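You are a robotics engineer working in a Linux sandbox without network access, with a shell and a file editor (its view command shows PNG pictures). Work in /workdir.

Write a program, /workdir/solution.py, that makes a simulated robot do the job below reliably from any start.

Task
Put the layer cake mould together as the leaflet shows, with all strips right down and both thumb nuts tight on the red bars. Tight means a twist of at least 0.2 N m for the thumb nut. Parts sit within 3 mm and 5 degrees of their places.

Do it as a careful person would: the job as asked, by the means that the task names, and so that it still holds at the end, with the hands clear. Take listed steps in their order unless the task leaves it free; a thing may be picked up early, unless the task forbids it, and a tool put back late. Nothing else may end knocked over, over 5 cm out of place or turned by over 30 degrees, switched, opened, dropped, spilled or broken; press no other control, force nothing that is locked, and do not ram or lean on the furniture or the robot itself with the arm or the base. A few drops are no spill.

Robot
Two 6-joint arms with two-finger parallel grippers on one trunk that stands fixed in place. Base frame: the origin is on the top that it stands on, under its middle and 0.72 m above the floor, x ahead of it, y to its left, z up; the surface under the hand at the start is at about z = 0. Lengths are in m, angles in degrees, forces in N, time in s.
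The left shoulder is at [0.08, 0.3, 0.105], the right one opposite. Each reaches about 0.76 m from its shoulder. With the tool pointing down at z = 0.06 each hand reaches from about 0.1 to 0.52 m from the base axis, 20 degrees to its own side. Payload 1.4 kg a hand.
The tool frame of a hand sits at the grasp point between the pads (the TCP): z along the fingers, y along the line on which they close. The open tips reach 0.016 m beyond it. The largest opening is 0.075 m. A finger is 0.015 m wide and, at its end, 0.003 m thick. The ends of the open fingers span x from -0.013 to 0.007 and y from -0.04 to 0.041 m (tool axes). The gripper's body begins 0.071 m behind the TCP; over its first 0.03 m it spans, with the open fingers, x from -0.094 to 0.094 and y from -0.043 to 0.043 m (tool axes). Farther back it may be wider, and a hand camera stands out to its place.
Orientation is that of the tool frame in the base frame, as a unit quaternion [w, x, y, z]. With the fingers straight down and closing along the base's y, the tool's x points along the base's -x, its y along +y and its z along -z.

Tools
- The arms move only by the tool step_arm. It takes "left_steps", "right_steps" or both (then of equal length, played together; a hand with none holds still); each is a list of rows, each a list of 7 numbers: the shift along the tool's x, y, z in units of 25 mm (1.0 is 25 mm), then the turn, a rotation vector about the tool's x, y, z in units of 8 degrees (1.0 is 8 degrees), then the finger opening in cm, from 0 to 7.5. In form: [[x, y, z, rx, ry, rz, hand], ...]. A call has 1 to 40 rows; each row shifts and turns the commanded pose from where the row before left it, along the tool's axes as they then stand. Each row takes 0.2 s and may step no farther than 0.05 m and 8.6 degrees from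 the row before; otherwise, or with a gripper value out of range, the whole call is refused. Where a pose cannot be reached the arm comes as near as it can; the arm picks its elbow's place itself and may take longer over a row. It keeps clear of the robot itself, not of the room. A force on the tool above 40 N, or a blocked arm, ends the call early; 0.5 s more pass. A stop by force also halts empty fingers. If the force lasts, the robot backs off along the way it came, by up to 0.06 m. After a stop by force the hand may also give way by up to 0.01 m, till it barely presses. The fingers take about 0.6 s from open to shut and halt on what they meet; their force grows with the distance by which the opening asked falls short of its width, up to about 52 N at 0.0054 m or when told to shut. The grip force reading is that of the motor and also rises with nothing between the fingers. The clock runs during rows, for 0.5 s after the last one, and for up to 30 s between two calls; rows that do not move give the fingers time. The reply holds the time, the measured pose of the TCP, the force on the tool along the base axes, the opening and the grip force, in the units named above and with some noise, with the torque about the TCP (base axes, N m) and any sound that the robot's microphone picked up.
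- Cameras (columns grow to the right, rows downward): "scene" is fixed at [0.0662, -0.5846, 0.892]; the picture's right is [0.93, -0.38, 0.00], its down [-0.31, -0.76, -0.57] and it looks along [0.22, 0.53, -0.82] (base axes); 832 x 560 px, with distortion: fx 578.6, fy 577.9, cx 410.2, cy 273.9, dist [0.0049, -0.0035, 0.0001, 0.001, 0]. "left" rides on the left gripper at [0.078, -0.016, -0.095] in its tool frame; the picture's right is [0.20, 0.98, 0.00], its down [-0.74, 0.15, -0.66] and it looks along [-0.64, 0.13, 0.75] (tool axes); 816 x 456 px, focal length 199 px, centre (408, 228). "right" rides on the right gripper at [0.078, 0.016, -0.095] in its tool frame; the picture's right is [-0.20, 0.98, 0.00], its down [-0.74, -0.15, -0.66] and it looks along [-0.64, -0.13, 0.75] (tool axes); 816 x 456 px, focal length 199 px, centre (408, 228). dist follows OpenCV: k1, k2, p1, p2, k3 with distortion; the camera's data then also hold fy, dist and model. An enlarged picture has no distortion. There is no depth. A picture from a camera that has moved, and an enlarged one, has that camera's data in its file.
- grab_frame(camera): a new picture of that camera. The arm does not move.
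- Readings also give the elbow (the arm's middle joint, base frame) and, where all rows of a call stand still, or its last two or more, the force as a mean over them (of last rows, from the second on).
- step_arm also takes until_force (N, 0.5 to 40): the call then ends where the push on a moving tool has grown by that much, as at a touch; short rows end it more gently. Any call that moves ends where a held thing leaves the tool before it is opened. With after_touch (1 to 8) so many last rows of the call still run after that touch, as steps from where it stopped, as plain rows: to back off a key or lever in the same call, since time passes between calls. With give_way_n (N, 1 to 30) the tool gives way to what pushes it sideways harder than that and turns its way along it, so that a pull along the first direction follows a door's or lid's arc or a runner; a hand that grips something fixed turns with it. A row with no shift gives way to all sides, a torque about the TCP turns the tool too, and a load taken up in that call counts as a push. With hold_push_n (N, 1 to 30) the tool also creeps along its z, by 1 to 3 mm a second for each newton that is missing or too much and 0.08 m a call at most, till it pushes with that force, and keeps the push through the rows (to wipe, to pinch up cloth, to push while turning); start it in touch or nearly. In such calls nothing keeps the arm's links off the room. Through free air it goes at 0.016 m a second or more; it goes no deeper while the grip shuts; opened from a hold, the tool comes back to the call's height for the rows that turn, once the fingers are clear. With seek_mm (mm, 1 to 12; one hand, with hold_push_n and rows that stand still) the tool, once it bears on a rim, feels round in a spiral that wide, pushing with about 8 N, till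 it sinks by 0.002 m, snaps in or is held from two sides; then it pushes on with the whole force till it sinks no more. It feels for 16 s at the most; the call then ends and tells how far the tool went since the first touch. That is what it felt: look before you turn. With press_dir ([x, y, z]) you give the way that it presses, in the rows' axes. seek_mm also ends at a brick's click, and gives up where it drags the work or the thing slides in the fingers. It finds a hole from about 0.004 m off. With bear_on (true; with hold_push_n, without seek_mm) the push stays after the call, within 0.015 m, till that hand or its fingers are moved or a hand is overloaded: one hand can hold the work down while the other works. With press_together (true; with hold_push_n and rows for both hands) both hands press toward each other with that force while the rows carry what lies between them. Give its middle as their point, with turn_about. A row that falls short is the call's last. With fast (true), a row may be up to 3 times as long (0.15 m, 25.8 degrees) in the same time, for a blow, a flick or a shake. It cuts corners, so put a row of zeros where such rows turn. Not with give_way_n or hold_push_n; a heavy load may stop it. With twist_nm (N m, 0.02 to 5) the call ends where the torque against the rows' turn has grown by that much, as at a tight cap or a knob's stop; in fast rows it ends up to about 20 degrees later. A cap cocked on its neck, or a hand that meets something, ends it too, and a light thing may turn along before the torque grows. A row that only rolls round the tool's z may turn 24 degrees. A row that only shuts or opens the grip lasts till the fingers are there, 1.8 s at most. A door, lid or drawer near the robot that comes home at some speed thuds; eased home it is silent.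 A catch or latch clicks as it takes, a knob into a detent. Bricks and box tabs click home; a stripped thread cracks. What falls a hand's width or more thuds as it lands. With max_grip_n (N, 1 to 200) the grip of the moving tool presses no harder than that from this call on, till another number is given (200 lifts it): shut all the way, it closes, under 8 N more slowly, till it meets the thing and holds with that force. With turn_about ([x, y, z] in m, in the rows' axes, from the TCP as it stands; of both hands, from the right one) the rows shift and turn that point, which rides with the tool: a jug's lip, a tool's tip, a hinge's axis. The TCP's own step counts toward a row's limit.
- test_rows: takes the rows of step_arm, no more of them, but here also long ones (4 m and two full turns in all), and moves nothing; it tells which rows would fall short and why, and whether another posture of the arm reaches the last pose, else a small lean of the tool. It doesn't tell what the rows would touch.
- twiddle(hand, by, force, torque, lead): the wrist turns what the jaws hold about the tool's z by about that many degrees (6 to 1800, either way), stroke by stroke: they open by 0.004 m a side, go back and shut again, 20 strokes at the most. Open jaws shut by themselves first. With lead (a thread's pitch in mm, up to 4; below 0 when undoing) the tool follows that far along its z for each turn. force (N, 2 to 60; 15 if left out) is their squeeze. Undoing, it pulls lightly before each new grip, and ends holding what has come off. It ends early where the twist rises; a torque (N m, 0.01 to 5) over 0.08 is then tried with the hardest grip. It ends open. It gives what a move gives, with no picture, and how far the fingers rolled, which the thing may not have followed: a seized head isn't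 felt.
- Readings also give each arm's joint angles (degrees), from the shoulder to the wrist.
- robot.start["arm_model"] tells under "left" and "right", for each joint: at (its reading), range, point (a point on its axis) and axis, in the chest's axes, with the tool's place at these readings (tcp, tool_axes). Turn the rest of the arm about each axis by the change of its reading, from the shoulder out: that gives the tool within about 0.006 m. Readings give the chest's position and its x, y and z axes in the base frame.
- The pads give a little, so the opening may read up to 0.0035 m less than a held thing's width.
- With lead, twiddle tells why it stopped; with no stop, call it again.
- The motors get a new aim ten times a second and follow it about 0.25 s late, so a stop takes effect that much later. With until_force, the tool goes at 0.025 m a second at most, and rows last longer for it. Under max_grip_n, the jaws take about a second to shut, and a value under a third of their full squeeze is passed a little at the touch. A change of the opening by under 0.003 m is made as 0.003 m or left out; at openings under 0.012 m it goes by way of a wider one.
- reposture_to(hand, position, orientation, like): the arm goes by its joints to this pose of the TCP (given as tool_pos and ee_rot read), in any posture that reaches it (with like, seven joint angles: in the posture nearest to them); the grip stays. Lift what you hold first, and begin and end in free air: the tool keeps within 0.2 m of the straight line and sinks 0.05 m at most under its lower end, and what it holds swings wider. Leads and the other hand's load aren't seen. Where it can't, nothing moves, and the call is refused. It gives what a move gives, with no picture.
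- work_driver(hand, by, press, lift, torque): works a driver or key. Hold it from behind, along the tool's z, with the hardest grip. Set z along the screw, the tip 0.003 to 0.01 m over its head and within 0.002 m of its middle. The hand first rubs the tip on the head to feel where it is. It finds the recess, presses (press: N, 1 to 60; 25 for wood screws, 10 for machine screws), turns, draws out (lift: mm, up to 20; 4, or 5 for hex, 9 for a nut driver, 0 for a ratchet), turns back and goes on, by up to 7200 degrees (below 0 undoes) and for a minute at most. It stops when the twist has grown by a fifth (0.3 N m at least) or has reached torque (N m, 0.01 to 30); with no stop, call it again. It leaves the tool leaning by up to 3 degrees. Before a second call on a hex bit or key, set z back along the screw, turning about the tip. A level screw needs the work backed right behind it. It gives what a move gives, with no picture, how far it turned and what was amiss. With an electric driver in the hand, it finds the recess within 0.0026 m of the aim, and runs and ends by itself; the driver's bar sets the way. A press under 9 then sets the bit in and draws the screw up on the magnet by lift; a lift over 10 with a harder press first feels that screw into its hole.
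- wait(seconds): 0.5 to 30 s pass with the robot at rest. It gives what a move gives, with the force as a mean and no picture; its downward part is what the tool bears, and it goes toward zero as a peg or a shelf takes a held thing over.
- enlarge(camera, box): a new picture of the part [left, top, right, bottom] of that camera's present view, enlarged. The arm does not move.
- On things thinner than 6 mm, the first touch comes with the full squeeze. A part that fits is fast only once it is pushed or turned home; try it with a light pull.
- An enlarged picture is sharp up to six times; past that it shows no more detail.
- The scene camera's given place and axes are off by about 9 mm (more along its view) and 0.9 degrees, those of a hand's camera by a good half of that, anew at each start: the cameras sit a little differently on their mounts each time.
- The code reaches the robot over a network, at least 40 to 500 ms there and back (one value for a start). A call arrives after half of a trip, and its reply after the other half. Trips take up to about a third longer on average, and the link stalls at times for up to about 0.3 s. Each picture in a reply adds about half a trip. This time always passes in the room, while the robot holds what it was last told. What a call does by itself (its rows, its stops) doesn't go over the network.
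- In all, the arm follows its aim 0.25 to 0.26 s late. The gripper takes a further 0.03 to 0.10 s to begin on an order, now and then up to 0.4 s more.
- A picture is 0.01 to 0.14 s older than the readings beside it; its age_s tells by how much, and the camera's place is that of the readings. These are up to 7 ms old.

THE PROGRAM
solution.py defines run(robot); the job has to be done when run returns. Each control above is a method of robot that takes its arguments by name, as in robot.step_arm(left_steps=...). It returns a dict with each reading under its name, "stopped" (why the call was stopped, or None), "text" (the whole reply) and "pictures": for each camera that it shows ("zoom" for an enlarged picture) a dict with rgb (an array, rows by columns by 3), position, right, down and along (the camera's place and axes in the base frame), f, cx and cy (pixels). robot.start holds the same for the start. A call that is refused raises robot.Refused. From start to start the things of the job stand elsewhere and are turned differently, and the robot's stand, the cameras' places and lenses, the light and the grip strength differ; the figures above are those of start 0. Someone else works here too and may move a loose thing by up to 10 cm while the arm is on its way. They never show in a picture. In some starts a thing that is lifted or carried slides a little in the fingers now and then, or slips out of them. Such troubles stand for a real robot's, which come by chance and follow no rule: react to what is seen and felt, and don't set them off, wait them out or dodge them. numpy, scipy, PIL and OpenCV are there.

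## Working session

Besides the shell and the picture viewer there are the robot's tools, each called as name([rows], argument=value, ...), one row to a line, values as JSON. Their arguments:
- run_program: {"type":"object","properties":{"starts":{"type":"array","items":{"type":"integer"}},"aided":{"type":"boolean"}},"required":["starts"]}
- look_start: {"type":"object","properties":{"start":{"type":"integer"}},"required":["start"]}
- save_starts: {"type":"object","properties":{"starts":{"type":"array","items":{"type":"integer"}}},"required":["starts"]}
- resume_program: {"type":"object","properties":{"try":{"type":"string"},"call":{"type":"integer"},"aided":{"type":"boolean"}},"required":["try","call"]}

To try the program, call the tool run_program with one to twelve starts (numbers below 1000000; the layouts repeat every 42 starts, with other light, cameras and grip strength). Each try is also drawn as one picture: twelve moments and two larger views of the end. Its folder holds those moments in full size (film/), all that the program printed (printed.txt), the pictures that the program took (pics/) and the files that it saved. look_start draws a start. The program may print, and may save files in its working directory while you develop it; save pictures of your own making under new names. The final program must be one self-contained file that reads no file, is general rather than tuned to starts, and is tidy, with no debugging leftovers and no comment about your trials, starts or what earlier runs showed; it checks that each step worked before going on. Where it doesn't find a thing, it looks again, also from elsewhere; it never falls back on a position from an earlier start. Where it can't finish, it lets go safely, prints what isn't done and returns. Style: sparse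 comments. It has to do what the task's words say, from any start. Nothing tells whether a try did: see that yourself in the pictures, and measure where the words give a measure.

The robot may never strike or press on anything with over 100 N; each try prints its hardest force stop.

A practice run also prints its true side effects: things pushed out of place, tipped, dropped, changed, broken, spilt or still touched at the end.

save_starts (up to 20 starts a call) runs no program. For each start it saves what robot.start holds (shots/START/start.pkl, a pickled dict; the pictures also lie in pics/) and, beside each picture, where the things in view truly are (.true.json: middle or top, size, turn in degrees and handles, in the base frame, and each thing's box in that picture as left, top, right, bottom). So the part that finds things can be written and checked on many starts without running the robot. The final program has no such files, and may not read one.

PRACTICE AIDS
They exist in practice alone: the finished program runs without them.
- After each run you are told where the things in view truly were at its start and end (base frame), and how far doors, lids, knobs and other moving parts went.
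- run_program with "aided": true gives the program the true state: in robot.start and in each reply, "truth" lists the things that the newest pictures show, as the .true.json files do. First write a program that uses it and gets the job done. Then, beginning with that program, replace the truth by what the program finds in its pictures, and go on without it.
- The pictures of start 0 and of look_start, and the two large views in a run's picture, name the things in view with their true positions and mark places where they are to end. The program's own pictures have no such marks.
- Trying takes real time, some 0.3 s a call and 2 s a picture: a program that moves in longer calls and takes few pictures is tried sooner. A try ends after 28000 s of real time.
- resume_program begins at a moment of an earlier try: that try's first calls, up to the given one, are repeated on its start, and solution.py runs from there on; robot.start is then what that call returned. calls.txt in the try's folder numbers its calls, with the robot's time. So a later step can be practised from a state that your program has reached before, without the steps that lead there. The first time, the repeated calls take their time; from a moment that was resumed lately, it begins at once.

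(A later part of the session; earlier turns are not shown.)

```bash
cd /workdir/dev; cat parts/d_vision.py parts/e_arm.py
```

```text
# Vision

def camera_pose(picture):
    axes = np.array([picture["right"], picture["down"], picture["along"]]).T
    return pose(1000 * np.array(picture["position"]), rotation(rotvec(axes)))


def log_colours(rgb):
    logs = np.log(cv2.GaussianBlur(rgb.astype(np.float32), (0, 0), 0.7) + 6)
    return logs[..., 0] - logs[..., 1], logs[..., 2] - logs[..., 1], logs.mean(2)


def table_tone(rgb):
    """The colour of the blue table top, by which a camera's cast is taken out."""
    red, blue, light = log_colours(rgb)
    tone, least = np.array([-0.25, 0.13, np.log(110)]), 0.1
    for _ in range(3):
        table = (blue - red > least) & (blue > -0.05) & (light > np.log(45))
        if table.mean() > 0.02:
            tone = np.array([np.median(channel[table]) for channel in (red, blue, light)])
            least = tone[1] - tone[0] - 0.1
    return tone


class Camera(Frame):
    def __init__(self, belief, name, picture, value, sigmas, parent=None):
        super().__init__(belief, value, sigmas, parent)
        self.name, self.nominal, self.tone = name, value, table_tone(picture["rgb"])


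class View:
    """A picture without distortion, with a colour label for each pixel."""

    def __init__(self, camera, picture):
        self.camera, self.f = camera, float(picture["f"])
        self.centre = np.array([picture["cx"], picture["cy"]]) - 0.5
        rgb = np.ascontiguousarray(picture["rgb"])
        if "dist" in picture:
            lens, ideal = (np.c_[np.diag([self.f, fy, 0])[:, :2], [*self.centre, 1]]
                           for fy in (picture["fy"], self.f))
            rgb = cv2.undistort(rgb, lens, np.array(picture["dist"], float), None, ideal)
        self.image = rgb.astype(np.float32)
        self.size = np.array(rgb.shape[1::-1])
        self.hidden = np.zeros(rgb.shape[:2], np.uint8)
        red, blue, light = (channel - tone for channel, tone in zip(log_colours(rgb), camera.tone))
        red, blue = red - 0.27, blue + 0.14
        rules = {RED: (red > 0.55) & (blue > -1.2 * red),
                 GREEN: (red < -0.22) & (blue < -0.25),
                 BRASS: (red > 0) & (blue < -1.3),
                 WOOD: (red > 0.05) & (blue < -0.4),
                 DARK: (light < -1.5) | ((light < -0.62) & (blue - red < 0.2)
                                         & (abs(red) < 0.25) & (blue > -0.4)),
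                 TABLE: (blue - red > 0.17) & (blue > -0.08),
                 PALE: (abs(red) < 0.2) & (blue > -0.35) & (blue < 0.15)}
        self.label = np.select(list(rules.values()), list(rules), OTHER).astype(np.uint8)

    def pixels(self, points):
        return points[..., :2] / np.maximum(points[..., 2:], 1e-3) * self.f + self.centre

    def lookup(self, layer, pixels, outside):
        index = np.rint(np.clip(pixels, -1, self.size)).astype(int) + 1
        return np.pad(layer, 1, constant_values=outside)[index[..., 1], index[..., 0]]

    def hide(self, points):
        """Masks the convex hull of these points of the world."""
        local = mapped(inv(self.camera.world()), points)
        if local[:, 2].min() > 5:
            hull = cv2.convexHull(np.rint(self.pixels(local)).astype(np.int32))
            for layer, mark in ((self.hidden, 1), (self.label, OTHER)):
                cv2.fillConvexPoly(layer, hull, mark)
                cv2.polylines(layer, [hull], True, mark, 1 + round(self.f / 70))

    def likeness(self, shape, poses):
        """How well the colours fit the shape at each of these poses; 2 is perfect."""
        local = inv(self.camera.world()) @ poses
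        return sum(worth[self.lookup(self.label, self.pixels(mapped(local, points)), OTHER)].mean(-1)
                   for points, worth in shape.patches)

    def best_match(self, shape, start, cov, rng):
        """The likeliest twist of the pose start within cov, by the cross-entropy method."""
        mean, least, prior = np.zeros(6), 0.002 * cov, inv(cov + 1e-12 * np.eye(6))
        for _ in range(9):
            trials = rng.multivariate_normal(mean, cov, 500, method="eigh")
            scores = self.likeness(shape, start @ twist(trials))
            scores -= 0.004 * (trials @ prior * trials).sum(1)
            best = trials[np.argsort(-scores)[:40]]
            cov = (best - mean).T @ (best - mean) / len(best) + least
            mean = best.mean(0)
        return mean

    def candidates(self, shape, rng):
        """The best poses for a shape anywhere on the table, with their likeness."""
        rows, columns = np.nonzero(np.isin(self.label, shape.colours))
        eye = self.camera.world()
        rays = np.c_[(np.c_[columns, rows] - self.centre) / self.f, 1 + 0 * rows] @ eye[:3, :3].T
        x, y, _ = (eye[:3, 3] + rays * (shape.height - eye[2, 3]) / np.minimum(rays[:, 2:], -1e-6)).T
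        near = (x > 50) & (x < 750) & (abs(y) < 650)
        cells = np.unique(np.rint(np.c_[x, y][near] / 5), axis=0) * 5
        if not len(cells):
            return []
        x, y = cells[rng.integers(len(cells), size=min(6000, 30 * len(cells)))].T
        poses = upright(x, y, 0, rng.uniform(-np.pi, np.pi, len(x)))
        scores, found = self.likeness(shape, poses), []
        while len(found) < 5 and scores.max() > 0.3:
            start = poses[scores.argmax()]
            scores[norm(poses[:, :3, 3] - start[:3, 3], axis=1) < 30] = 0
            cov = np.diag(spread(15, 15, 0, 0, 0, 15) ** 2)
            best = start @ twist(self.best_match(shape, start, cov, rng))
            found.append((self.likeness(shape, best), best))
        return sorted(found, key=lambda pair: -pair[0])


def occluded(eye, points, solids):
    hidden = np.zeros(len(points), bool)
    for shape, place in solids:
        local = mapped(inv(place), np.vstack([eye, points]))
        rays = (local[1:] - local[0])[:, None] + 1e-9
        faces = (shape.boxes + [[0.05], [-0.05]] - local[0]).swapaxes(0, 1)[:, None] / rays
        enter, leave = faces.min(0).max(2), faces.max(0).min(2)
        hidden |= ((enter < leave) & (enter < 1) & (leave > 0)).any(1)
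    return hidden


class Outline:
    """The edge points of a body that a view should show, and the edges found near them."""

    def __init__(self, view, body, solids):
        self.view, self.body = view, body
        T = body.seen_from(view.camera)
        points, tangents = body.shape.edges_from(inv(T)[:3, 3])
        local = mapped(T, points)
        pixels = view.pixels(local)
        shown = (view.lookup(view.hidden, pixels, 1) == 0) & (local[:, 2] > 20)
        shown &= ((pixels > 3) & (pixels < view.size - 4)).all(1)
        shown &= norm(np.cross(local, tangents @ T[:3, :3].T), axis=1) > 0.12 * norm(local, axis=1)
        shown[shown] = ~occluded(view.camera.world()[:3, 3], mapped(body.world(), points[shown]), solids)
        self.points, self.tangents = points[shown], tangents[shown]
        self.jacobian = body.jacobian_from(view.camera)

    def search(self, reach):
        view, T = self.view, self.body.seen_from(self.view.camera)
        self.pixels = view.pixels(mapped(T, self.points))
        along = view.pixels(mapped(T, self.points + 0.1 * self.tangents)) - self.pixels
        along = (along / norm(along, axis=1, keepdims=True))[:, None]
        self.normals = along[..., ::-1] * (-1, 1)
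        steps = np.arange(-np.ceil(reach) - 2, np.ceil(reach) + 2.1, 0.5)
        line = self.pixels[:, None] + steps[:, None] * self.normals
        profile = sum(cv2.remap(view.image, (line + side * along).astype(np.float32), None,
                                cv2.INTER_LINEAR, borderMode=cv2.BORDER_REPLICATE)
                      for side in (-1.2, 0, 1.2)) / 3
        slope = norm(profile[:, 3:] - profile[:, :-3], axis=2)
        light = norm(profile[:, 4:-1] + profile[:, 1:-4], axis=2) / 2
        before, peak, after = slope[:, :-2], slope[:, 1:-1], slope[:, 2:]
        bend = np.minimum(before - 2 * peak + after, -1e-6)
        self.offsets = steps[2:-3] + 0.25 + 0.25 * np.clip((before - after) / bend, -1, 1)
        self.strength = (peak > before) * (peak >= after) * np.clip((peak - 5) / (0.3 * light + 15), 0, 1)
        spots = self.pixels[:, None] + self.offsets[..., None] * self.normals
        sides = view.lookup(view.label, np.array([spots - 2 * self.normals, spots + 2 * self.normals]), OTHER)
        self.strength *= np.where(np.isin(sides, self.body.shape.colours).any(0), 1, 0.15)
        self.strength *= view.lookup(view.hidden, spots, 1) == 0

    def pull(self, sigma):
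        """Information matrix and gradient for the body's pose; also sets its support."""
        T = self.body.seen_from(self.view.camera)
        local, normals = mapped(T, self.points), self.normals[:, 0]
        gaps = self.offsets - ((self.view.pixels(local) - self.pixels) * normals).sum(1)[:, None]
        shares = self.strength * np.exp(-0.5 * (gaps / sigma) ** 2)
        total = shares.sum(1) + 1e-9
        self.weights = total / (total + 0.12)
        self.support = self.weights.mean()
        slopes = np.c_[normals, -(normals * local[:, :2]).sum(1) / local[:, 2]]
        slopes = slopes * self.view.f / local[:, 2:] @ T[:3, :3]
        J = np.c_[slopes, np.cross(self.points, slopes)]
        weighted = J.T * self.weights / (3 * sigma ** 2)
        information, gradient = weighted @ J, weighted @ ((shares * gaps).sum(1) / total)
        damping = np.eye(6) + information * spread(0.12, 0.12, 0.12, 0.05, 0.05, 0.03) ** 2
        return solve(damping, information), solve(damping, gradient)


def fit_edges(view, bodies, solids, blur):
    """Updates the belief so that the bodies' edges meet the view's; blur is the doubt in pixels."""
    belief, finest = view.camera.belief, 0.7
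    prior, errors = belief.save(), np.zeros(len(belief.cov))
    sigmas = np.geomspace(blur, finest, max(2, int(np.log(blur / finest) / 0.4) + 2))
    for level, sigma in enumerate(sigmas):
        if level in (0, len(sigmas) - 2):
            places = [(body.shape, body.world()) for body in solids]
            outlines = [Outline(view, body, places) for body in bodies]
            outlines = [outline for outline in outlines if len(outline.points) >= 15]
        for outline in outlines:
            outline.search(2.5 * sigma)
        for _ in range(4):
            information, gradient = np.zeros_like(belief.cov), np.zeros_like(errors)
            for outline in outlines:
                own_information, own_gradient = outline.pull(sigma)
                information += outline.jacobian.T @ own_information @ outline.jacobian
                gradient += outline.jacobian.T @ own_gradient
            cov = solve(np.eye(len(errors)) + prior[0] @ information, prior[0])
            errors += 1.3 * (cov @ (gradient + information @ errors) - errors)
            belief.restore(prior)
            belief.shift(errors)
    belief.cov = (cov + cov.T) / 2
    return {outline.body: outline for outline in outlines}


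# Arms

JOINTS = [0, 1, 3, 4, 5, 6]
FRICTION = np.array([0.25, 0.65, 0.6, 0.35, 0.4, 0.33]) * DEG   # lag at which a joint moves
STIFFNESS = np.array([80, 80, 80, 10, 10, 10]) * 1000.0         # N mm per radian
PLAY = spread(0.4, 0.4, 0.25, 0.06, 0.06, 0.08)                 # what the arm's model leaves over
PARKED = np.array([-30, -25, 113, 75, 90, 0]) * DEG
ROW = np.array([25, 25, 25, 8 * DEG, 8 * DEG, 8 * DEG])
# Spheres (x, y, z, radius) that fill the gripper's body and camera, in the tool frame.
GRIPPER = np.array([(-44, 0, -120, 48), (-70, 22, -95, 24), (-70, -22, -95, 24), (-20, 28, -93, 24),
                    (-20, -28, -93, 24), (30, 0, -125, 25), (72, 0, -110, 30)], float)


class Linkage(Frame):
    """An arm's joints; its value holds their offsets and their droop under gravity."""

    def __init__(self, belief, start, side):
        model = start["arm_model"][side]
        points = 1000 * np.array(model["point"])[JOINTS]
        self.stand = pose(1000 * np.array(start["chest position"]) + points[0])
        sigmas = np.array([3, 2, 2, 3, 1.5, 3.5, 0, 0.5, 0.6, 1.5, 0.5, 0]) * DEG
        super().__init__(belief, np.zeros(12), sigmas, Frame(belief, self.stand, spread(4, 4, 3, 0.9, 0.9, 0)))
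        self.points, self.axes = points - points[0], np.array(model["axis"])[JOINTS]
        self.axes /= norm(self.axes, axis=1, keepdims=True)
        self.screws = np.zeros((6, 4, 4))
        self.screws[:, :3, :3] = np.cross(np.eye(3), self.axes[:, None])
        self.screws[:, :3, 3] = np.cross(self.points, self.axes)
        self.zero = np.array(model["at"])[JOINTS] * DEG
        self.q = self.zero.copy()
        self.tip = pose(1000 * np.array(model["tcp"]) - points[0],
                        rotation(rotvec(np.array(model["tool_axes"]).T)))
        self.low, self.high = (np.array(model["range"])[JOINTS] + (5, -5)).T * DEG
        self.low[2] = 28 * DEG   # the elbow stays bent

    def chain(self, q, base):
        """The tool's pose, the joints' axes and the joints' points."""
        angles = (q - self.zero)[..., None, None]
        links = np.eye(4) + np.sin(angles) * self.screws + (1 - np.cos(angles)) * (self.screws @ self.screws)
        for i in range(6):
            base = links[..., i, :, :] = base @ links[..., i, :, :]
        axes = (links[..., :3, :3] @ self.axes[..., None])[..., 0]
        return base @ self.tip, axes, mapped(links, self.points[:, None])[..., 0, :]

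    def as_read(self, q):
        return self.chain(q, self.stand)

    def levers(self, q):
        tool, axes, points = self.as_read(q)
        return np.cross(axes, points - mapped(tool, GRIPPER[:1, :3]))[..., 2] / 250

    def as_built(self, q):
        return self.chain(q + self.value[:6] + self.value[6:] * self.levers(q), self.parent.world())

    def world(self):
        key = (self.q.tobytes(), self.value.tobytes(), self.parent.value.tobytes())
        if getattr(self, "memo", [None])[0] != key:
            self.memo = key, self.as_built(self.q)[0]
        return self.memo[1]

    def freedoms(self):
        _, axes, points = self.as_built(self.q)
        J = np.c_[np.cross(points, axes), axes].T
        return np.c_[J, J * self.levers(self.q)]

    def nudge(self, errors):
        self.value = self.value + errors

    def inverse(self, goals, q, chain, lever=150.0, slack=0.0):
        """Joint angles nearest to the goals, and the miss; lever weighs turns against shifts."""
        q = np.array(np.broadcast_to(q, goals.shape[:-2] + (6,)))
        low, high = self.low - slack, self.high + slack
        for _ in range(25):
            tool, axes, points = chain(q)
            miss = np.concatenate([goals[..., :3, 3] - tool[..., :3, 3],
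                                   lever * rotvec(goals[..., :3, :3] @ inv(tool[..., :3, :3]))], -1)
            J = np.concatenate([np.cross(axes, tool[..., None, :3, 3] - points), lever * axes], -1)
            for _ in range(2):
                step = solve(J @ J.swapaxes(-1, -2) + 4 * np.eye(6), J @ miss[..., None])[..., 0]
                J = J * ~((q <= low) & (step < 0) | (q >= high) & (step > 0))[..., None]
            if abs(step).max() < 1e-5:
                break
            q = np.clip(q + step / np.maximum(1, abs(step).max(-1, keepdims=True) / 0.4), low, high)
        return q, norm(miss, axis=-1)

    def guess(self, goals):
        """A posture from which the inverse finds the goals with the elbow up."""
        reach = goals[..., :3, 3] - self.stand[:3, 3]
        q = np.zeros(goals.shape[:-2] + (6,)) + np.array([0, 25, 75, 75, 90, 0]) * DEG
        q[..., 0] = np.arctan2(reach[..., 1], reach[..., 0]) * np.sign(self.axes[0, 2])
        tool, axes, _ = self.as_read(q)
        now, then = tool[..., :3, 1], goals[..., :3, 1]
        q[..., 5] = np.arctan2((np.cross(now, then) * axes[..., 5, :]).sum(-1), (now * then).sum(-1))
        return np.clip(q, self.low, self.high)


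class Hand:
    """Moves one arm. The command runs ahead of the joints by their sag and their friction."""

    def __init__(self, robot, belief, side):
        self.robot, self.side = robot, side
        self.arm = Linkage(belief, robot.start, side)
        self.tool = Frame(belief, np.eye(4), PLAY, self.arm)
        picture = robot.start["pictures"][side]
        mount = inv(self.arm.stand @ self.arm.tip) @ camera_pose(picture)
        self.camera = Camera(belief, side, picture, mount, spread(4, 3.5, 5, 0.3, 0.3, 0.3), self.tool)
        self.fingers = [Body(belief, finger_shape(sign), pose((0, 37.5 * sign, 0)), parent=self.tool)
                        for sign in (-1, 1)]
        self.held, self.opening = None, 75.0
        self.command, self.sag = self.arm.q.copy(), np.zeros(6)
        self.read(robot.start)

    def read(self, reply):
        self.gap = 1000 * reply[self.side + "_finger_gap"]
        self.force = np.array(reply[self.side + "_ft_force"])
        # The tool's place is read more finely than the angles.
        q = np.array(reply[self.side + "_joint angles"])[JOINTS] * DEG
        tool, axes, points = self.arm.as_read(q)
        J = np.cross(axes, tool[:3, 3] - points)
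        miss = 1000 * np.array(reply[self.side + "_tool_pos"]) - tool[:3, 3]
        self.arrive(q + J @ solve(J.T @ J + 2e4 * np.eye(3), miss))

    def arrive(self, q):
        way = abs(q - self.arm.q).max()
        keep = np.exp(-np.sqrt(way / (5 * DEG)))
        self.tool.reset(twist(keep * untwist(self.tool.value)), PLAY, keep)
        self.arm.loosen(np.repeat([0.02 * DEG * np.sqrt(way), 0], 6))
        self.arm.q = q

    def poses(self, q):
        return self.arm.as_built(q)[0] @ self.tool.value

    def angles(self, goals, q=None, **options):
        q = self.arm.guess(goals) if q is None else q
        return self.arm.inverse(goals @ inv(self.tool.value), q, self.arm.as_built, **options)

    def finger_points(self, opening):
        return [(FINGER + (0, opening / 2, 0)) * (1, side, 1) for side in (-1, 1)]

    def spheres(self, q):
        """Centres and radii of spheres that fill the arm and the gripper's body."""
        tool, _, points = self.arm.as_built(q)
        shares = np.linspace(0, 1, 6)[:, None]
        links = [points[..., [i], :] * (1 - shares) + points[..., [i + 1], :] * shares for i in (1, 2)]
        links += [points[..., 4:, :], mapped(tool, GRIPPER[:, :3])]
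        return np.concatenate(links, -2), np.r_[np.full(14, 42), GRIPPER[:, 3]]

    def call(self, control, **arguments):
        reply = getattr(self.robot, control)(**arguments)
        self.read(reply)
        if reply["stopped"]:
            self.command = self.arm.q + self.sag
        return reply["stopped"]

    def send(self, commands, opening=None, **options):
        """Plays commanded joint angles, one to a row; returns why it stopped, if it did."""
        self.opening = self.opening if opening is None else opening
        for first in range(0, len(commands), 40):
            batch = np.array([self.command, *commands[first:first + 40]])
            poses = self.arm.as_read(batch)[0]
            rows = np.insert(untwist(inv(poses[:-1]) @ poses[1:]) / ROW, 6, self.opening / 10, axis=1)
            self.command = batch[-1]
            stopped = self.call("step_arm", **{self.side + "_steps": rows.tolist()}, **options)
            if stopped:
                return stopped
        return None

    def paced(self, commands, pace):
        """The way through these commands, cut into rows of at most pace mm."""
        way = np.array([self.command, *commands])
        way = np.concatenate([np.linspace(a, b, 8) for a, b in zip(way, way[1:])])
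        poses = self.arm.as_read(way)[0]
        steps = untwist(inv(poses[:-1]) @ poses[1:])
        rows = np.maximum(norm(steps[:, :3], axis=1) / pace, norm(steps[:, 3:], axis=1) / (7.5 * DEG))
        rows = np.r_[0, np.cumsum(rows + 1e-9)]
        marks = np.linspace(0, rows[-1], int(rows[-1]) + 2)[1:]
        return np.array([np.interp(marks, rows, joint) for joint in way.T]).T

    def leading(self, path):
        """The commands under which the joints keep to the path despite their friction."""
        q, lead, commands = self.arm.q, self.command - self.sag - self.arm.q, []
        lead = np.clip(lead, -FRICTION, FRICTION)
        for target in path:
            lead = np.clip(lead + FRICTION * (target - q) / (0.1 * DEG), -FRICTION, FRICTION)
            commands.append(target + self.sag + lead)
            q = target
        return commands

    def follow(self, path, pace=25.0, opening=None, free=True, **options):
        stopped = self.send(self.paced(self.leading(path), pace), opening, **options)
        if stopped and free:
            raise Trouble(f"the {self.side} arm was stopped: {stopped}")
        if free:
            self.sag += np.clip(0.6 * (path[-1] - self.arm.q), -DEG, DEG)
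        return stopped

    def straight(self, goal):
        """Joint angles along a straight line from here to the goal."""
        here = self.tool.world()
        way = untwist(inv(here) @ goal)
        shares = np.linspace(0, 1, 2 + int(norm(way[:3]) / 8 + norm(way[3:]) / (5 * DEG)))[1:, None]
        path, miss = self.angles(here @ twist(shares * way), self.arm.q, slack=2 * DEG)
        if miss.max() > 2:
            raise Trouble(f"the {self.side} arm can't reach")
        return path

    def swing(self, q):
        """Goes through free air by the joints. This also tells the robot's own command anew."""
        command = self.leading([q])[0]
        goal = self.arm.as_read(command)[0]
        try:
            stopped = self.call("reposture_to", hand=self.side, position=(goal[:3, 3] / 1000).tolist(),
                                orientation=Rotation.from_matrix(goal[:3, :3]).as_quat(scalar_first=True).tolist(),
                                like=np.insert(command / DEG, 2, 0).tolist())
        except self.robot.Refused:
            self.follow([q])
            return
        if stopped:
            raise Trouble(f"the {self.side} arm was stopped: {stopped}")
        self.command = command
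        self.sag += np.clip(0.8 * (q - self.arm.q), -3 * DEG, 3 * DEG)

    def settle(self, goal, tolerance):
        """Brings the tool to rest on the goal by fading shakes that free the joints' friction."""
        q = self.straight(goal)[-1]
        shakes = np.outer(np.arange(8, 1, -1) / 4 * (-1) ** np.arange(7), FRICTION * (1, 1, -1, 1, 1, 1))
        for _ in range(5):
            miss = untwist(inv(self.poses(q)) @ self.tool.world())
            if norm(miss[:2]) + 0.3 * abs(miss[2]) + 50 * norm(miss[3:]) < tolerance:
                return
            stopped = self.send([*self.paced([q + self.sag], 10)[:-1], *(q + self.sag + shakes), q + self.sag])
            if stopped:
                raise Trouble(f"the {self.side} arm was stopped: {stopped}")
            self.sag += 0.7 * (q - self.arm.q)

    def bearing(self, forces, point):
        """How far the command must lead so that the tool exerts these forces at the point."""
        _, axes, points = self.arm.as_built(self.arm.q)
        return np.array(forces) @ np.cross(axes, point - points).T / STIFFNESS

    def grip(self, opening, **options):
        return self.send([self.command] * 3, opening, **options)
```

```bash
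cd /workdir/dev; cat parts/f_bench.py parts/g_plan.py
```

```text
# Seeing

ON_TABLE = spread(15, 15, 0.2, 0.1, 0.1, 12)
IN_SLOT = spread(0.7, 0.3, 0.15, 1, 0.1, 0.15)


class Bench:
    """The robot and the things, as far as they are known."""

    def __init__(self, robot):
        self.robot, self.belief, self.rng = robot, Belief(), np.random.default_rng(0)
        self.hands = [Hand(robot, self.belief, side) for side in ("left", "right")]
        picture = robot.start["pictures"]["scene"]
        self.scene = Camera(self.belief, "scene", picture, camera_pose(picture), spread(8, 8, 12, 0.7, 0.7, 0.7))
        self.loose = [Body(self.belief, shape)
                      for shape in (PLATE, LONG_RACK, CROSS_RACK, BAR, BAR, NUT, NUT, LEAFLET)]
        self.plate, long_rack, cross_rack = self.loose[:3]
        self.bars, self.nuts, self.leaflet = self.loose[3:5], self.loose[5:7], self.loose[7]
        self.leaflet_likeness = 1.2
        self.longs, self.crosses = (
            [Body(self.belief, shape, upright(0, y, SLOT_FLOOR), IN_SLOT, rack) for y in slots]
            for shape, slots, rack in ((LONG, LONG_SLOTS, long_rack), (CROSS, CROSS_SLOTS, cross_rack)))

    def bodies(self):
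        return [body for body in self.loose + self.longs + self.crosses if body.known()]

    def view(self, camera, box=None, picture=None):
        if picture is None and box is None:
            picture = self.robot.grab_frame(camera=camera.name)["pictures"][camera.name]
        elif picture is None:
            picture = self.robot.enlarge(camera=camera.name, box=box)["pictures"]["zoom"]
        view = View(camera, picture)
        ball = np.vstack([circle(1, 0, 8), circle(0.7, 0.7, 6), circle(0.7, -0.7, 6)])
        for hand in self.hands:
            if camera is hand.camera:
                goal = camera_pose(picture) @ inv(camera.nominal)
                hand.arrive(hand.arm.inverse(goal, hand.arm.q, hand.arm.as_read, slack=30 * DEG)[0])
                view.hide(mapped(hand.tool.world(), grid((-80, 5), (-62, 62), (-72, -100))))
            else:
                for centre, radius in zip(*hand.spheres(hand.arm.q)):
                    view.hide(centre + 0.9 * radius * ball)
        return view

    def hide_fingers(self, view):
        for hand in self.hands:
            for points in hand.finger_points(hand.gap):
                view.hide(mapped(hand.tool.world(), points))
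        return view

    def blur(self, view, body):
        """By how many pixels the body may lie off its believed place in the view."""
        trials = self.rng.multivariate_normal(np.zeros(6), body.doubt_from(view.camera), 60, method="eigh")
        local = mapped(body.seen_from(view.camera) @ twist(trials), body.shape.boxes.mean(1))
        pixels = np.clip(view.pixels(local), -view.size, 2 * view.size)
        return norm(pixels.std(0), axis=1).max()

    def align(self, view, body):
        cov = 2 * body.doubt_from(view.camera)
        errors = view.best_match(body.shape, body.world(), cov, self.rng)
        self.belief.measure(body.jacobian_from(view.camera), errors, spread(2, 2, 2, 1, 1, 1))

    def confirm(self, view, body, others=()):
        """Fits the body with what sits on it, and others. True if the view bears that out."""
        saved = self.belief.save()
        if body.shape.patches and body.parent is None and self.blur(view, body) > 2:
            self.align(view, body)
        bodies = [body, *others, *(part for part in self.bodies() if part.parent is body)]
        outlines = fit_edges(view, bodies, self.bodies(), np.clip(1.5 * self.blur(view, body), 1.5, 4))
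        self.support = {part: outline.support for part, outline in outlines.items()}
        good = self.support.get(body, 0) > 0.5
        if good and body.parent is None:
            good = view.likeness(body.shape, body.world()) > 0.5
        if not good:
            self.belief.restore(saved)
        return good

    def search(self, view, body):
        """Looks for a body all over the view."""
        twins = [other.world()[:3, 3] for other in self.bodies() if other.shape is body.shape and other is not body]
        saved = self.belief.save()
        for likeness, place in view.candidates(body.shape, self.rng):
            if likeness > 1.2 and all(norm(place[:2, 3] - twin[:2]) > 22 for twin in twins):
                body.reset(place, ON_TABLE)
                # Where it lies depends on where the camera really is.
                errors = body.doubt_from(view.camera).diagonal()[:2]
                body.loosen(np.r_[np.sqrt(errors), 0, 0, 0, 0])
                self.belief.measure(body.jacobian_from(view.camera)[:2], np.zeros(2), (10, 10))
                if self.confirm(view, body):
                    return True
                self.belief.restore(saved)
        return False

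    def find_leaflet(self, view):
        """The leaflet is only kept clear of, so the view in which it fits best is enough."""
        for likeness, place in view.candidates(LEAFLET, self.rng):
            facing = place[:2, 0] @ place[:2, 3]
            if facing > 350 and likeness > self.leaflet_likeness:
                self.leaflet.value, self.leaflet_likeness = place, likeness

    def shown(self, view, body):
        """The share of the body that the view should show."""
        local = mapped(body.seen_from(view.camera), body.shape.patches[0][0])
        return (view.lookup(view.hidden, view.pixels(local), 1) == 0).mean()

    def scan(self, view):
        """Checks the things that are known and looks for the others."""
        things = [body for body in self.loose if body.parent is None and body is not self.leaflet]
        for body in things:
            if body.known() and self.shown(view, body) > 0.5 and not self.confirm(view, body):
                if view.likeness(body.shape, body.world()) < 0:
                    body.reset(None, np.zeros(6))
        for body in things:
            if not body.known():
                self.search(view, body)
        self.find_leaflet(view)

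    def fit_fingers(self, hand):
        """Finds how the camera sits on the hand from where it sees the open fingers."""
        view, saved, results = self.view(hand.camera), self.belief.save(), []
        for shift in ((0, 0, 0), (0, 7, 0), (0, -7, 0), (5, 0, 5), (-5, 0, -5)):
            hand.camera.value = pose(shift) @ hand.camera.value
            outlines = fit_edges(view, hand.fingers, [], 8)
            results.append((sum(outline.support for outline in outlines.values()) / 2, self.belief.save()))
            self.belief.restore(saved)
        support, saved = max(results, key=lambda result: result[0])
        self.support = support
        if support > 0.55:
            self.belief.restore(saved)
            fit_edges(self.view(hand.camera, [306, 150, 510, 264]), hand.fingers, [], 3)
            hand.camera.loosen(spread(0.2, 0.2, 0.2, 0.05, 0.05, 0.05))
        return support > 0.55


# Planning

PINCH = np.array([-0.5, 0, 13])   # where the pads meet, in the tool frame


def grips(z, offsets, leans, yaws=(0, 180)):
    """Tool poses in a part's frame that pinch it at height z, each with its cost."""
    offset, lean, yaw = grid(offsets, leans, yaws).T
    downward = pose(axes=np.diag([1.0, -1, -1]) @ rotation(lean[:, None] * (0, DEG, 0)))
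    poses = upright(yaw=yaw * DEG) @ upright(-offset, 0, z) @ downward @ pose(-PINCH)
    return poses, (lean / 20) ** 2 + 0.3 * (offset != offsets[0])


def raised(poses, heights):
    return upright(z=np.reshape(heights, (-1,) + (1,) * (poses.ndim - 2))) @ poses


class Planner(Bench):
    def load_points(self, hand, opening):
        """Points on the fingers and on what they hold, in the tool frame."""
        points = [*hand.finger_points(opening)]
        points += [finger.shape.points[::2] + (0, side * opening / 2, 0)
                   for finger, side in zip(hand.fingers, (-1, 1))]
        if hand.held:
            points.append(mapped(hand.held.value, hand.held.shape.points[::4]))
        return np.vstack(points)

    def room(self, hand, q, opening, ignore=(), floor=0.0):
        """How far the arm keeps off everything else at these joint angles."""
        centres, radii = hand.spheres(q)
        points = mapped(hand.poses(q), self.load_points(hand, opening))
        centres = np.concatenate([centres[..., 3:, :], points], -2)
        radii = np.r_[radii[3:], np.zeros(points.shape[-2])]
        room = np.minimum(centres[..., 2] - floor, norm(centres[..., :2], axis=-1) - 45)
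        if not self.leaflet.known():
            room = np.minimum(room, 520 - centres[..., 0])
        other = self.hands[hand is self.hands[0]]
        for centre, radius in zip(*(array[::2] for array in other.spheres(other.arm.q))):
            room = np.minimum(room, norm(centres - centre, axis=-1) - radius - 15)
        for body in self.bodies():
            if body not in ignore and body is not hand.held:
                local, boxes = mapped(inv(body.world()), centres), body.shape.boxes
                if body.shape not in (PLATE, LEAFLET):
                    boxes = [(boxes[:, 0].min(0), boxes[:, 1].max(0))]
                for low, high in boxes:
                    room = np.minimum(room, norm(local - np.clip(local, low, high), axis=-1))
        return (room - radii).min(-1)

    def strain(self, hand, q):
        """A cost that grows as joints near their limits."""
        margins = np.minimum(q - hand.arm.low, hand.arm.high - q) / (np.array([20, 20, 35, 10, 20, 20]) * DEG)
        return (np.maximum(0, 1 - margins) ** 2).sum(-1)

    def rate(self, hand, goals, rise, opening, ignore):
        """The cost of working at these tool poses with a straight way up of rise."""
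        q, miss = hand.angles(raised(goals, (0, rise, rise + 30)))
        costs = np.full(goals.shape[:-2], np.inf)
        fine = (miss[:2] < 0.3).all(0)
        if fine.any():
            q = q[:, fine]
            room = self.room(hand, q[0], opening, ignore)
            wide = self.room(hand, q[0], opening, [body for body in self.bodies() if body is not self.leaflet], -99)
            costs[fine] = (self.strain(hand, q[:2]).max(0) + miss[2, fine] / 20
                           + np.where((room < 1.5) | (wide < 8), np.inf, 1 / np.maximum(room, 1) + 15 / np.maximum(wide, 1)))
        return costs

    def column(self, hand, q, height):
        """Joint angles that take the tool straight up to this height, leaning it where they must."""
        start = hand.poses(q)
        rise = max(0.0, height - start[2, 3])
        return hand.angles(raised(start, np.linspace(0, rise, 2 + int(rise / 10))), q, lever=60.0)[0]

    def route(self, hand, goal):
        """Up from here, across by the joints and down to the goal: the postures of all three."""
        ends = np.array([hand.arm.q, goal])
        floor = STUD_TOP + 8 + 2 * np.sqrt(hand.tool.doubt_from(None)[2, 2])
        for height in range(110, 260, 15):
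            up, down = (self.column(hand, q, height) for q in ends)
            for retreat in (0, 12, 24, 36):
                middle = (up[-1] + down[-1]) / 2 + np.array([0, -1, 1, 0, 0, 0]) * retreat * DEG
                across = np.vstack([np.linspace(up[-1], middle, 12), np.linspace(middle, down[-1], 12)])
                if self.room(hand, across, hand.opening, floor=floor).min() > 10:
                    return up, [middle, down[-1]][not retreat:], down[::-1]
        raise Trouble(f"the {hand.side} arm has no free way")

    def vantage(self, hand, points, used):
        """A posture from which the hand's camera sees these points well, unlike those used."""
        turn, shoulder, tilt, roll = grid(range(-60, 91, 15), (-20, 0, 20, 40), (8, 18, 30), range(-100, 101, 50)).T
        q = np.c_[turn, shoulder, 102 - shoulder - tilt,
                  78 + 0 * turn, 90 + 0 * turn, roll] * DEG
        local = mapped(inv(hand.poses(q) @ hand.camera.value), points)
        u, v = np.moveaxis(local[..., :2] / np.maximum(local[..., 2:], 1), -1, 0)
        seen = (abs(u) < 1.8) & (abs(v) < 1) & ((v < -0.25) | (abs(u) > 0.9))
        worth = seen.mean(1) - norm(local.mean(1), axis=1) / 1500
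        for other in used:
            worth -= 0.5 * np.exp(-(norm(q - other, axis=1) / (45 * DEG)) ** 2)
        q = q[np.argsort(-worth)[:150]]
        q = q[self.room(hand, q, hand.opening, floor=STUD_TOP) > 30]
        if not len(q):
            raise Trouble(f"the {hand.side} arm has no room to look from")
        return q[0]
```

```bash
cd /workdir/dev; cat parts/h_job.py harness.py build.sh; cat ../solution.py
```

```text
# The job

class Kind:
    """How one kind of part is handled."""

    def __init__(self, width, opening, depth, grips, rise, hover, push, turns=2):
        self.width, self.opening, self.depth, (self.grips, self.costs) = width, opening, depth, grips
        self.rise, self.hover, self.push = rise, hover, push
        self.turns = upright(yaw=np.arange(turns) * 2 * np.pi / turns)


LEANS = range(-30, 31, 5)
KINDS = {LONG: Kind(5, 20, 16, grips(31, (16, -16, 28, -28), LEANS), 15, 7, 6),
         CROSS: Kind(5, 20, 14, grips(29, (0, 45, -45), LEANS), 15, 44, 8),
         BAR: Kind(22, 38, 13, grips(7, (10, 0, -10), LEANS), 10, 27, 5),
         NUT: Kind(30, 46, 13, grips(7, (0,), range(-40, 41, 10), range(0, 360, 30)), 10, 17, 3, 12)}
SLIP = spread(0.7, 0.05, 0.7, 0.15, 0.7, 0.05)


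class Job(Planner):
    def look(self, camera):
        return self.hide_fingers(self.view(camera))

    def travel(self, hand, goal):
        up, across, down = self.route(hand, goal)
        if abs(up[-1] - up[0]).max() > DEG:
            hand.follow(up)
        for q in across:
            hand.swing(q)
        if abs(down[-1] - down[0]).max() > DEG:
            hand.follow(down)

    def park(self, hand):
        if abs(hand.arm.q - PARKED).max() > 5 * DEG:
            self.travel(hand, PARKED)

    def use(self, hand):
        self.park(self.hands[hand is self.hands[0]])

    def survey(self):
        for hand in self.hands:
            self.park(hand)
        self.scan(self.look(self.scene))
        for hand in self.hands:
            self.use(hand)
            used, fitted = [], self.fit_fingers(hand)
            for _ in range(4):
                place = self.plate.world() if self.plate.known() else upright(300)
                used.append(self.vantage(hand, mapped(place, PLATE.patches[0][0]), used))
                self.travel(hand, used[-1])
                fitted = fitted or self.fit_fingers(hand)
                self.scan(self.look(hand.camera))

    def plan(self, part, base, target):
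        """The cost, hand, grip and target of the easiest way to bring the part to its place."""
        kind, best = KINDS[part.shape], (np.inf,)
        targets = target @ kind.turns
        for hand in self.hands:
            picking = self.rate(hand, part.world() @ kind.grips, kind.rise, kind.opening, [part])
            ignore = [part, self.plate] if part.shape in (BAR, NUT) else [part]
            placing = self.rate(hand, base @ targets[:, None] @ kind.grips, kind.hover, kind.opening, ignore)
            costs = picking + placing + kind.costs
            turn, grip = np.unravel_index(costs.argmin(), costs.shape)
            if costs.min() < best[0]:
                best = costs.min(), hand, kind.grips[grip], targets[turn]
        return best

    def check(self, hand, body):
        """Takes a picture of a body, which must be where it is thought to be."""
        view = self.look(hand.camera)
        if not self.confirm(view, body, [hand.held] if hand.held else []):
            raise Trouble(f"the {body.shape.name} is not where it was")

    def pick(self, hand, part, grip):
        kind, base = KINDS[part.shape], part.parent or part
        self.use(hand)
        hand.opening = kind.opening
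        self.travel(hand, hand.angles(raised(part.world() @ grip, 55)[0], lever=60.0)[0])
        self.check(hand, base)
        hand.follow(hand.straight(raised(part.world() @ grip, kind.depth + 4)[0]), 10)
        self.check(hand, base)
        hand.follow(hand.straight(part.world() @ grip), 6)
        hand.settle(part.world() @ grip, 2.0)
        hand.grip(0)
        if abs(hand.gap - kind.width + 1.5) > 3:
            raise Trouble(f"the fingers missed the {part.shape.name}")
        part.attach(hand.tool)
        hand.held = part
        part.loosen(spread(0.5, 1, 0.5, 2, 0.5, 1.5))
        rows = [1, 3, 5]
        self.belief.measure((adjoint(part.value) @ part.jacobian_from(hand.tool))[rows],
                            -untwist(part.value @ grip)[rows], (0.2, 0.7 * DEG, 0.3 * DEG))
        hand.follow(hand.straight(raised(hand.tool.world(), kind.rise)[0]), 6)

    def aim(self, hand, target, height):
        """The tool's pose that holds the part so high over its target on the plate."""
        return raised(self.plate.world() @ target, height)[0] @ inv(hand.held.value)

    def offset(self, part, target):
        return untwist(inv(target) @ part.seen_from(self.plate))

    def bring(self, hand, target):
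        part = hand.held
        kind = KINDS[part.shape]
        self.travel(hand, hand.angles(self.aim(hand, target, kind.hover + 40), lever=60.0)[0])
        part.loosen(SLIP)
        self.check(hand, self.plate)
        hand.follow(hand.straight(self.aim(hand, target, kind.hover + 3)), 10)
        for _ in range(5):
            hand.settle(self.aim(hand, target, kind.hover), 0.7)
            self.check(hand, self.plate)
            miss = self.offset(part, target)
            if norm(miss[:2]) + 50 * abs(miss[5]) < 0.9:
                break

    def seat(self, hand, target):
        part = hand.held
        kind = KINDS[part.shape]
        hand.follow(hand.straight(self.aim(hand, target, -1)), 3, free=False)
        self.note("lowered", hand, part, target)
        for _ in range(2):
            sway = np.array([(0, 0), (1, 0), (1, 0), (-1, 0), (-1, 0), (0, 1), (0, 1), (0, -1), (0, -1), (0, 0), (0, 0)])
            forces = np.c_[0.8 * sway, np.full(len(sway), -kind.push)] @ part.world()[:3, :3].T
            hand.send(hand.arm.q + hand.sag + hand.bearing(forces, part.world()[:3, 3]))
            self.note("pressed", hand, part, target)
        hand.send([hand.arm.q + hand.sag] * 2)
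        self.note("relaxed", hand, part, target)

    def release(self, hand):
        part = hand.held
        kind = KINDS[part.shape]
        hand.grip(kind.opening)
        part.attach(self.plate)
        hand.held = None
        part.loosen(spread(0.7, 0.7, 0.7, 1.5, 0.7, 0.5))
        hand.follow(hand.straight(raised(hand.tool.world(), kind.depth + 4)[0]), 6)

    def note(self, *arguments):
        pass

    def fit(self, part, target):
        _, hand, grip, target = self.plan(part, self.plate.world(), target)
        self.pick(hand, part, grip)
        self.bring(hand, target)
        self.seat(hand, target)
        self.release(hand)
        self.check(hand, self.plate)
        self.note("released", hand, part, target)


"""development wrapper: logs, overlays, snapshots"""
import sys,time,pickle,os,traceback,glob
sys.path.insert(0,'/workdir/dev')
import numpy as np,cv2,core
from core import *
np.set_printoptions(precision=2,suppress=True,linewidth=200)
NAMES={'base plate':'mould base plate','long strip':'long mould strip','cross strip':'cross mould strip'}
U=np.repeat([1,DEG],3)
class Tap:
    def __init__(s,robot):
        s.r=robot;s.start=robot.start;s.Refused=robot.Refused;s.n=0;s.truth=robot.start.get('truth');s.clock=0;s.pics=0;s.last=None
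    def __getattr__(s,name):
        f=getattr(s.r,name)
        def call(**k):
            try: r=f(**k)
            except s.Refused as e: log('REFUSED',name,e);raise
            s.n+=1;s.clock=r.get('clock',s.clock);s.last=r
            if r.get('pictures'): s.pics+=1
            if r.get('truth') and r.get('pictures'): s.truth=r['truth']
            extra=[l for l in r['text'].split('\n') if l.strip() and not l.startswith(('clock','left_','right_','chest','left joints allow','right joints allow'))]
            if name not in('grab_frame','enlarge') and (extra or r['stopped']): log('   text',name,r['stopped'],extra)
            return r
        return call
tap=None;out=None
def log(*a): print(f'[{tap.n:4d} {tap.clock:6.1f}]',*a,file=out,flush=True)
def overlay(view,outlines,tag):
    im=cv2.resize(view.image.astype(np.uint8)[:,:,::-1],None,fx=2,fy=2,interpolation=cv2.INTER_CUBIC)
    for o in outlines.values():
        uv=view.pixels(mapped(o.body.seen_from(view.camera),o.points))
        for p,k in zip(uv,o.weights): cv2.circle(im,tuple(np.rint(((p+.5)*2-.5)*4).astype(int).tolist()),3,(0,255,255) if k>.4 else (255,0,255),-1,cv2.LINE_AA,2)
    cs,_=cv2.findContours(view.hidden,cv2.RETR_LIST,cv2.CHAIN_APPROX_SIMPLE);cv2.drawContours(im,[c*2 for c in cs],-1,(255,128,0),1)
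    cv2.imwrite(f'o{tap.n:04d}_{tag}.jpg',im,[1,80])
def truth_of(body):
    if not tap.truth: return None
    c=mapped(body.world(),np.array([[0,0,body.shape.boxes[:,1,2].max()/2]]))[0]
    ts=[t for t in tap.truth if t['name']==NAMES.get(body.shape.name,body.shape.name)]
    return min(ts,key=lambda t:norm(np.array(t['centre'])*1e3-c)) if ts else None
def patch():
    fe=core.fit_edges
    def fit_edges(view,bodies,solids,blur):
        r=fe(view,bodies,solids,blur);fit_edges.last=(view,r,blur);return r
    core.fit_edges=fit_edges
    cf=Bench.confirm
    def confirm(self,view,body,*a,**k):
        W=body.world();b=self.blur(view,body);ok=cf(self,view,body,*a,**k);_,r,blur=fit_edges.last
        log('  confirm',view.camera.name,body.shape.name,ok,'blur %.1f'%b,'moved',untwist(inv(W)@body.world())/U,'like %.2f'%(view.likeness(body.shape,body.world()) if body.shape.patches else 0),' '.join('%s%.2f/%d'%(o.body.shape.name[0],o.support,len(o.points)) for o in r.values()),'tool',untwist(view.camera.parent.value)/U if view.camera.parent else '')
        overlay(view,r,body.shape.name.replace(' ','')[:9]);return ok
    Bench.confirm=confirm
    ff=Bench.fit_fingers
    def fit_fingers(self,hand):
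        ok=ff(self,hand);log('fingers',hand.side,ok,self.support,untwist(hand.camera.value@inv(hand.camera.nominal))/U);overlay(*fit_edges.last[:2],'fingers');return ok
    Bench.fit_fingers=fit_fingers
    def wrap(cls,name,after):
        f=getattr(cls,name)
        def g(self,*a,**k):
            r=f(self,*a,**k);after(self,r,*a,**k);return r
        setattr(cls,name,g)
    wrap(Hand,'swing',lambda h,r,q:log('  swing',h.side,q/DEG,'miss',(q-h.arm.q)/DEG,'sag',h.sag/DEG))
    wrap(Hand,'follow',lambda h,r,p,*a,**k:log('  follow',h.side,'miss',(p[-1]-h.arm.q)/DEG,untwist(inv(h.poses(p[-1]))@h.tool.world())/U,'F',h.force))
    wrap(Hand,'settle',lambda h,r,g,*a,**k:log('  settle',h.side,untwist(inv(g)@h.tool.world())/U))
    wrap(Hand,'grip',lambda h,r,o,*a,**k:log('  grip',h.side,o,'gap %.1f'%h.gap,tap.last[h.side+'_grip_force']))
    wrap(Job,'plan',lambda j,r,p,*a,**k:log('plan',p.shape.name,'%.2f'%r[0],*( (r[1].side,'lean %.0f'%(np.arcsin(r[2][2,0])/DEG),r[2][:3,3]) if len(r)>1 else ())))
    def note(self,tag,hand,part,target):
        t=truth_of(part);log(tag,part.shape.name,'off',self.offset(part,target)/U,'F',hand.force,'lag',(hand.command-hand.sag-hand.arm.q)/DEG,'gap %.1f'%hand.gap,'truth',t and (t['centre'],t['yaw'],t['tilt'],t['foot_top_z']))
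    Job.note=note
    wrap(Job,'check',lambda j,r,h,b:h.held and log('  held',untwist(h.held.value@inv(pose(axes=np.diag([1.,-1,-1]))))/U))
def snapshot(job):
    for o in(job,*job.hands): o.robot=None
    pickle.dump(job,open(f'state{tap.n:04d}.pkl','wb'))
    for o in(job,*job.hands): o.robot=tap
class SP(pickle.Pickler):
    def persistent_id(s,o):
        if isinstance(o,Tap): return 'tap'
        if isinstance(o,Shape) and o.name!='finger': return o.name
class SU(pickle.Unpickler):
    def persistent_load(s,n):
        return tap if n=='tap' else next(v for v in vars(core).values() if isinstance(v,Shape) and v.name==n)
def snapshot(job,tag=''):
    with open(f'state{tap.n:04d}.pkl','wb') as f: SP(f).dump(job)
    log('SNAPSHOT',tag)
def load(path): return SU(open(path,'rb')).load()
def report(job):
    for b in job.loose:
        if b.known():
            W=b.world();t=truth_of(b);log(b.shape.name,W[:3,3],'yaw %.1f'%(np.arctan2(W[1,0],W[0,0])/DEG),'truth',t and (t['centre'],t['yaw']))
        else: log(b.shape.name,'UNKNOWN')
    for h in job.hands: log(h.side,'offsets',h.arm.value/DEG,'base',untwist(inv(h.arm.stand)@h.arm.parent.value)/U,'mount',untwist(h.camera.value@inv(h.camera.nominal))/U)
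def start(robot,body,n=0):
    global tap,out
    tap=Tap(robot);tap.n=n;out=open('log.txt','w');patch();t0=time.time()
    try: body(tap)
    except Exception: log(traceback.format_exc());print(traceback.format_exc()[-600:])
    print('calls',tap.n,'pics',tap.pics,'clock',tap.clock,'real %.0f cpu %.0f'%(time.time()-t0,time.process_time()))
#!/bin/sh
cd /workdir/dev; cat parts/*.py > core.py
import sys; sys.path.insert(0,'/workdir/dev')
import harness as H
from core import *
def body(robot):
    job=Job(robot);h=job.hands[0];job.park(job.hands[1])
    A=np.array([30,-4,107,72,90,-60.])*DEG
    for k,(top,pace) in enumerate([(83,25),(83,25),(83,10),(80,25),(80,25),(80,10)]):
        h.arm.high[3]=top*DEG
        goal=h.angles(upright(220,-50,105,2.1)@pose(axes=np.diag([1.,-1,-1])))[0]
        col=job.column(h,goal,155)
        h.sag*=0;h.swing(A);h.sag*=0;h.swing(col[-1]);h.sag*=0
        if k%3==1:
            for i in range(2): h.send([h.command]*3);H.log('still',(col[-1]-h.arm.q)/DEG)
        if k%3==0: H.log(col/DEG)
        h.follow(col[::-1],pace);h.send([h.command]*3);H.log('still',(col[0]-h.arm.q)/DEG,(h.command-h.arm.q)/DEG)
        h.sag*=0;h.follow(col,pace)
def run(robot): H.start(robot,body)
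```

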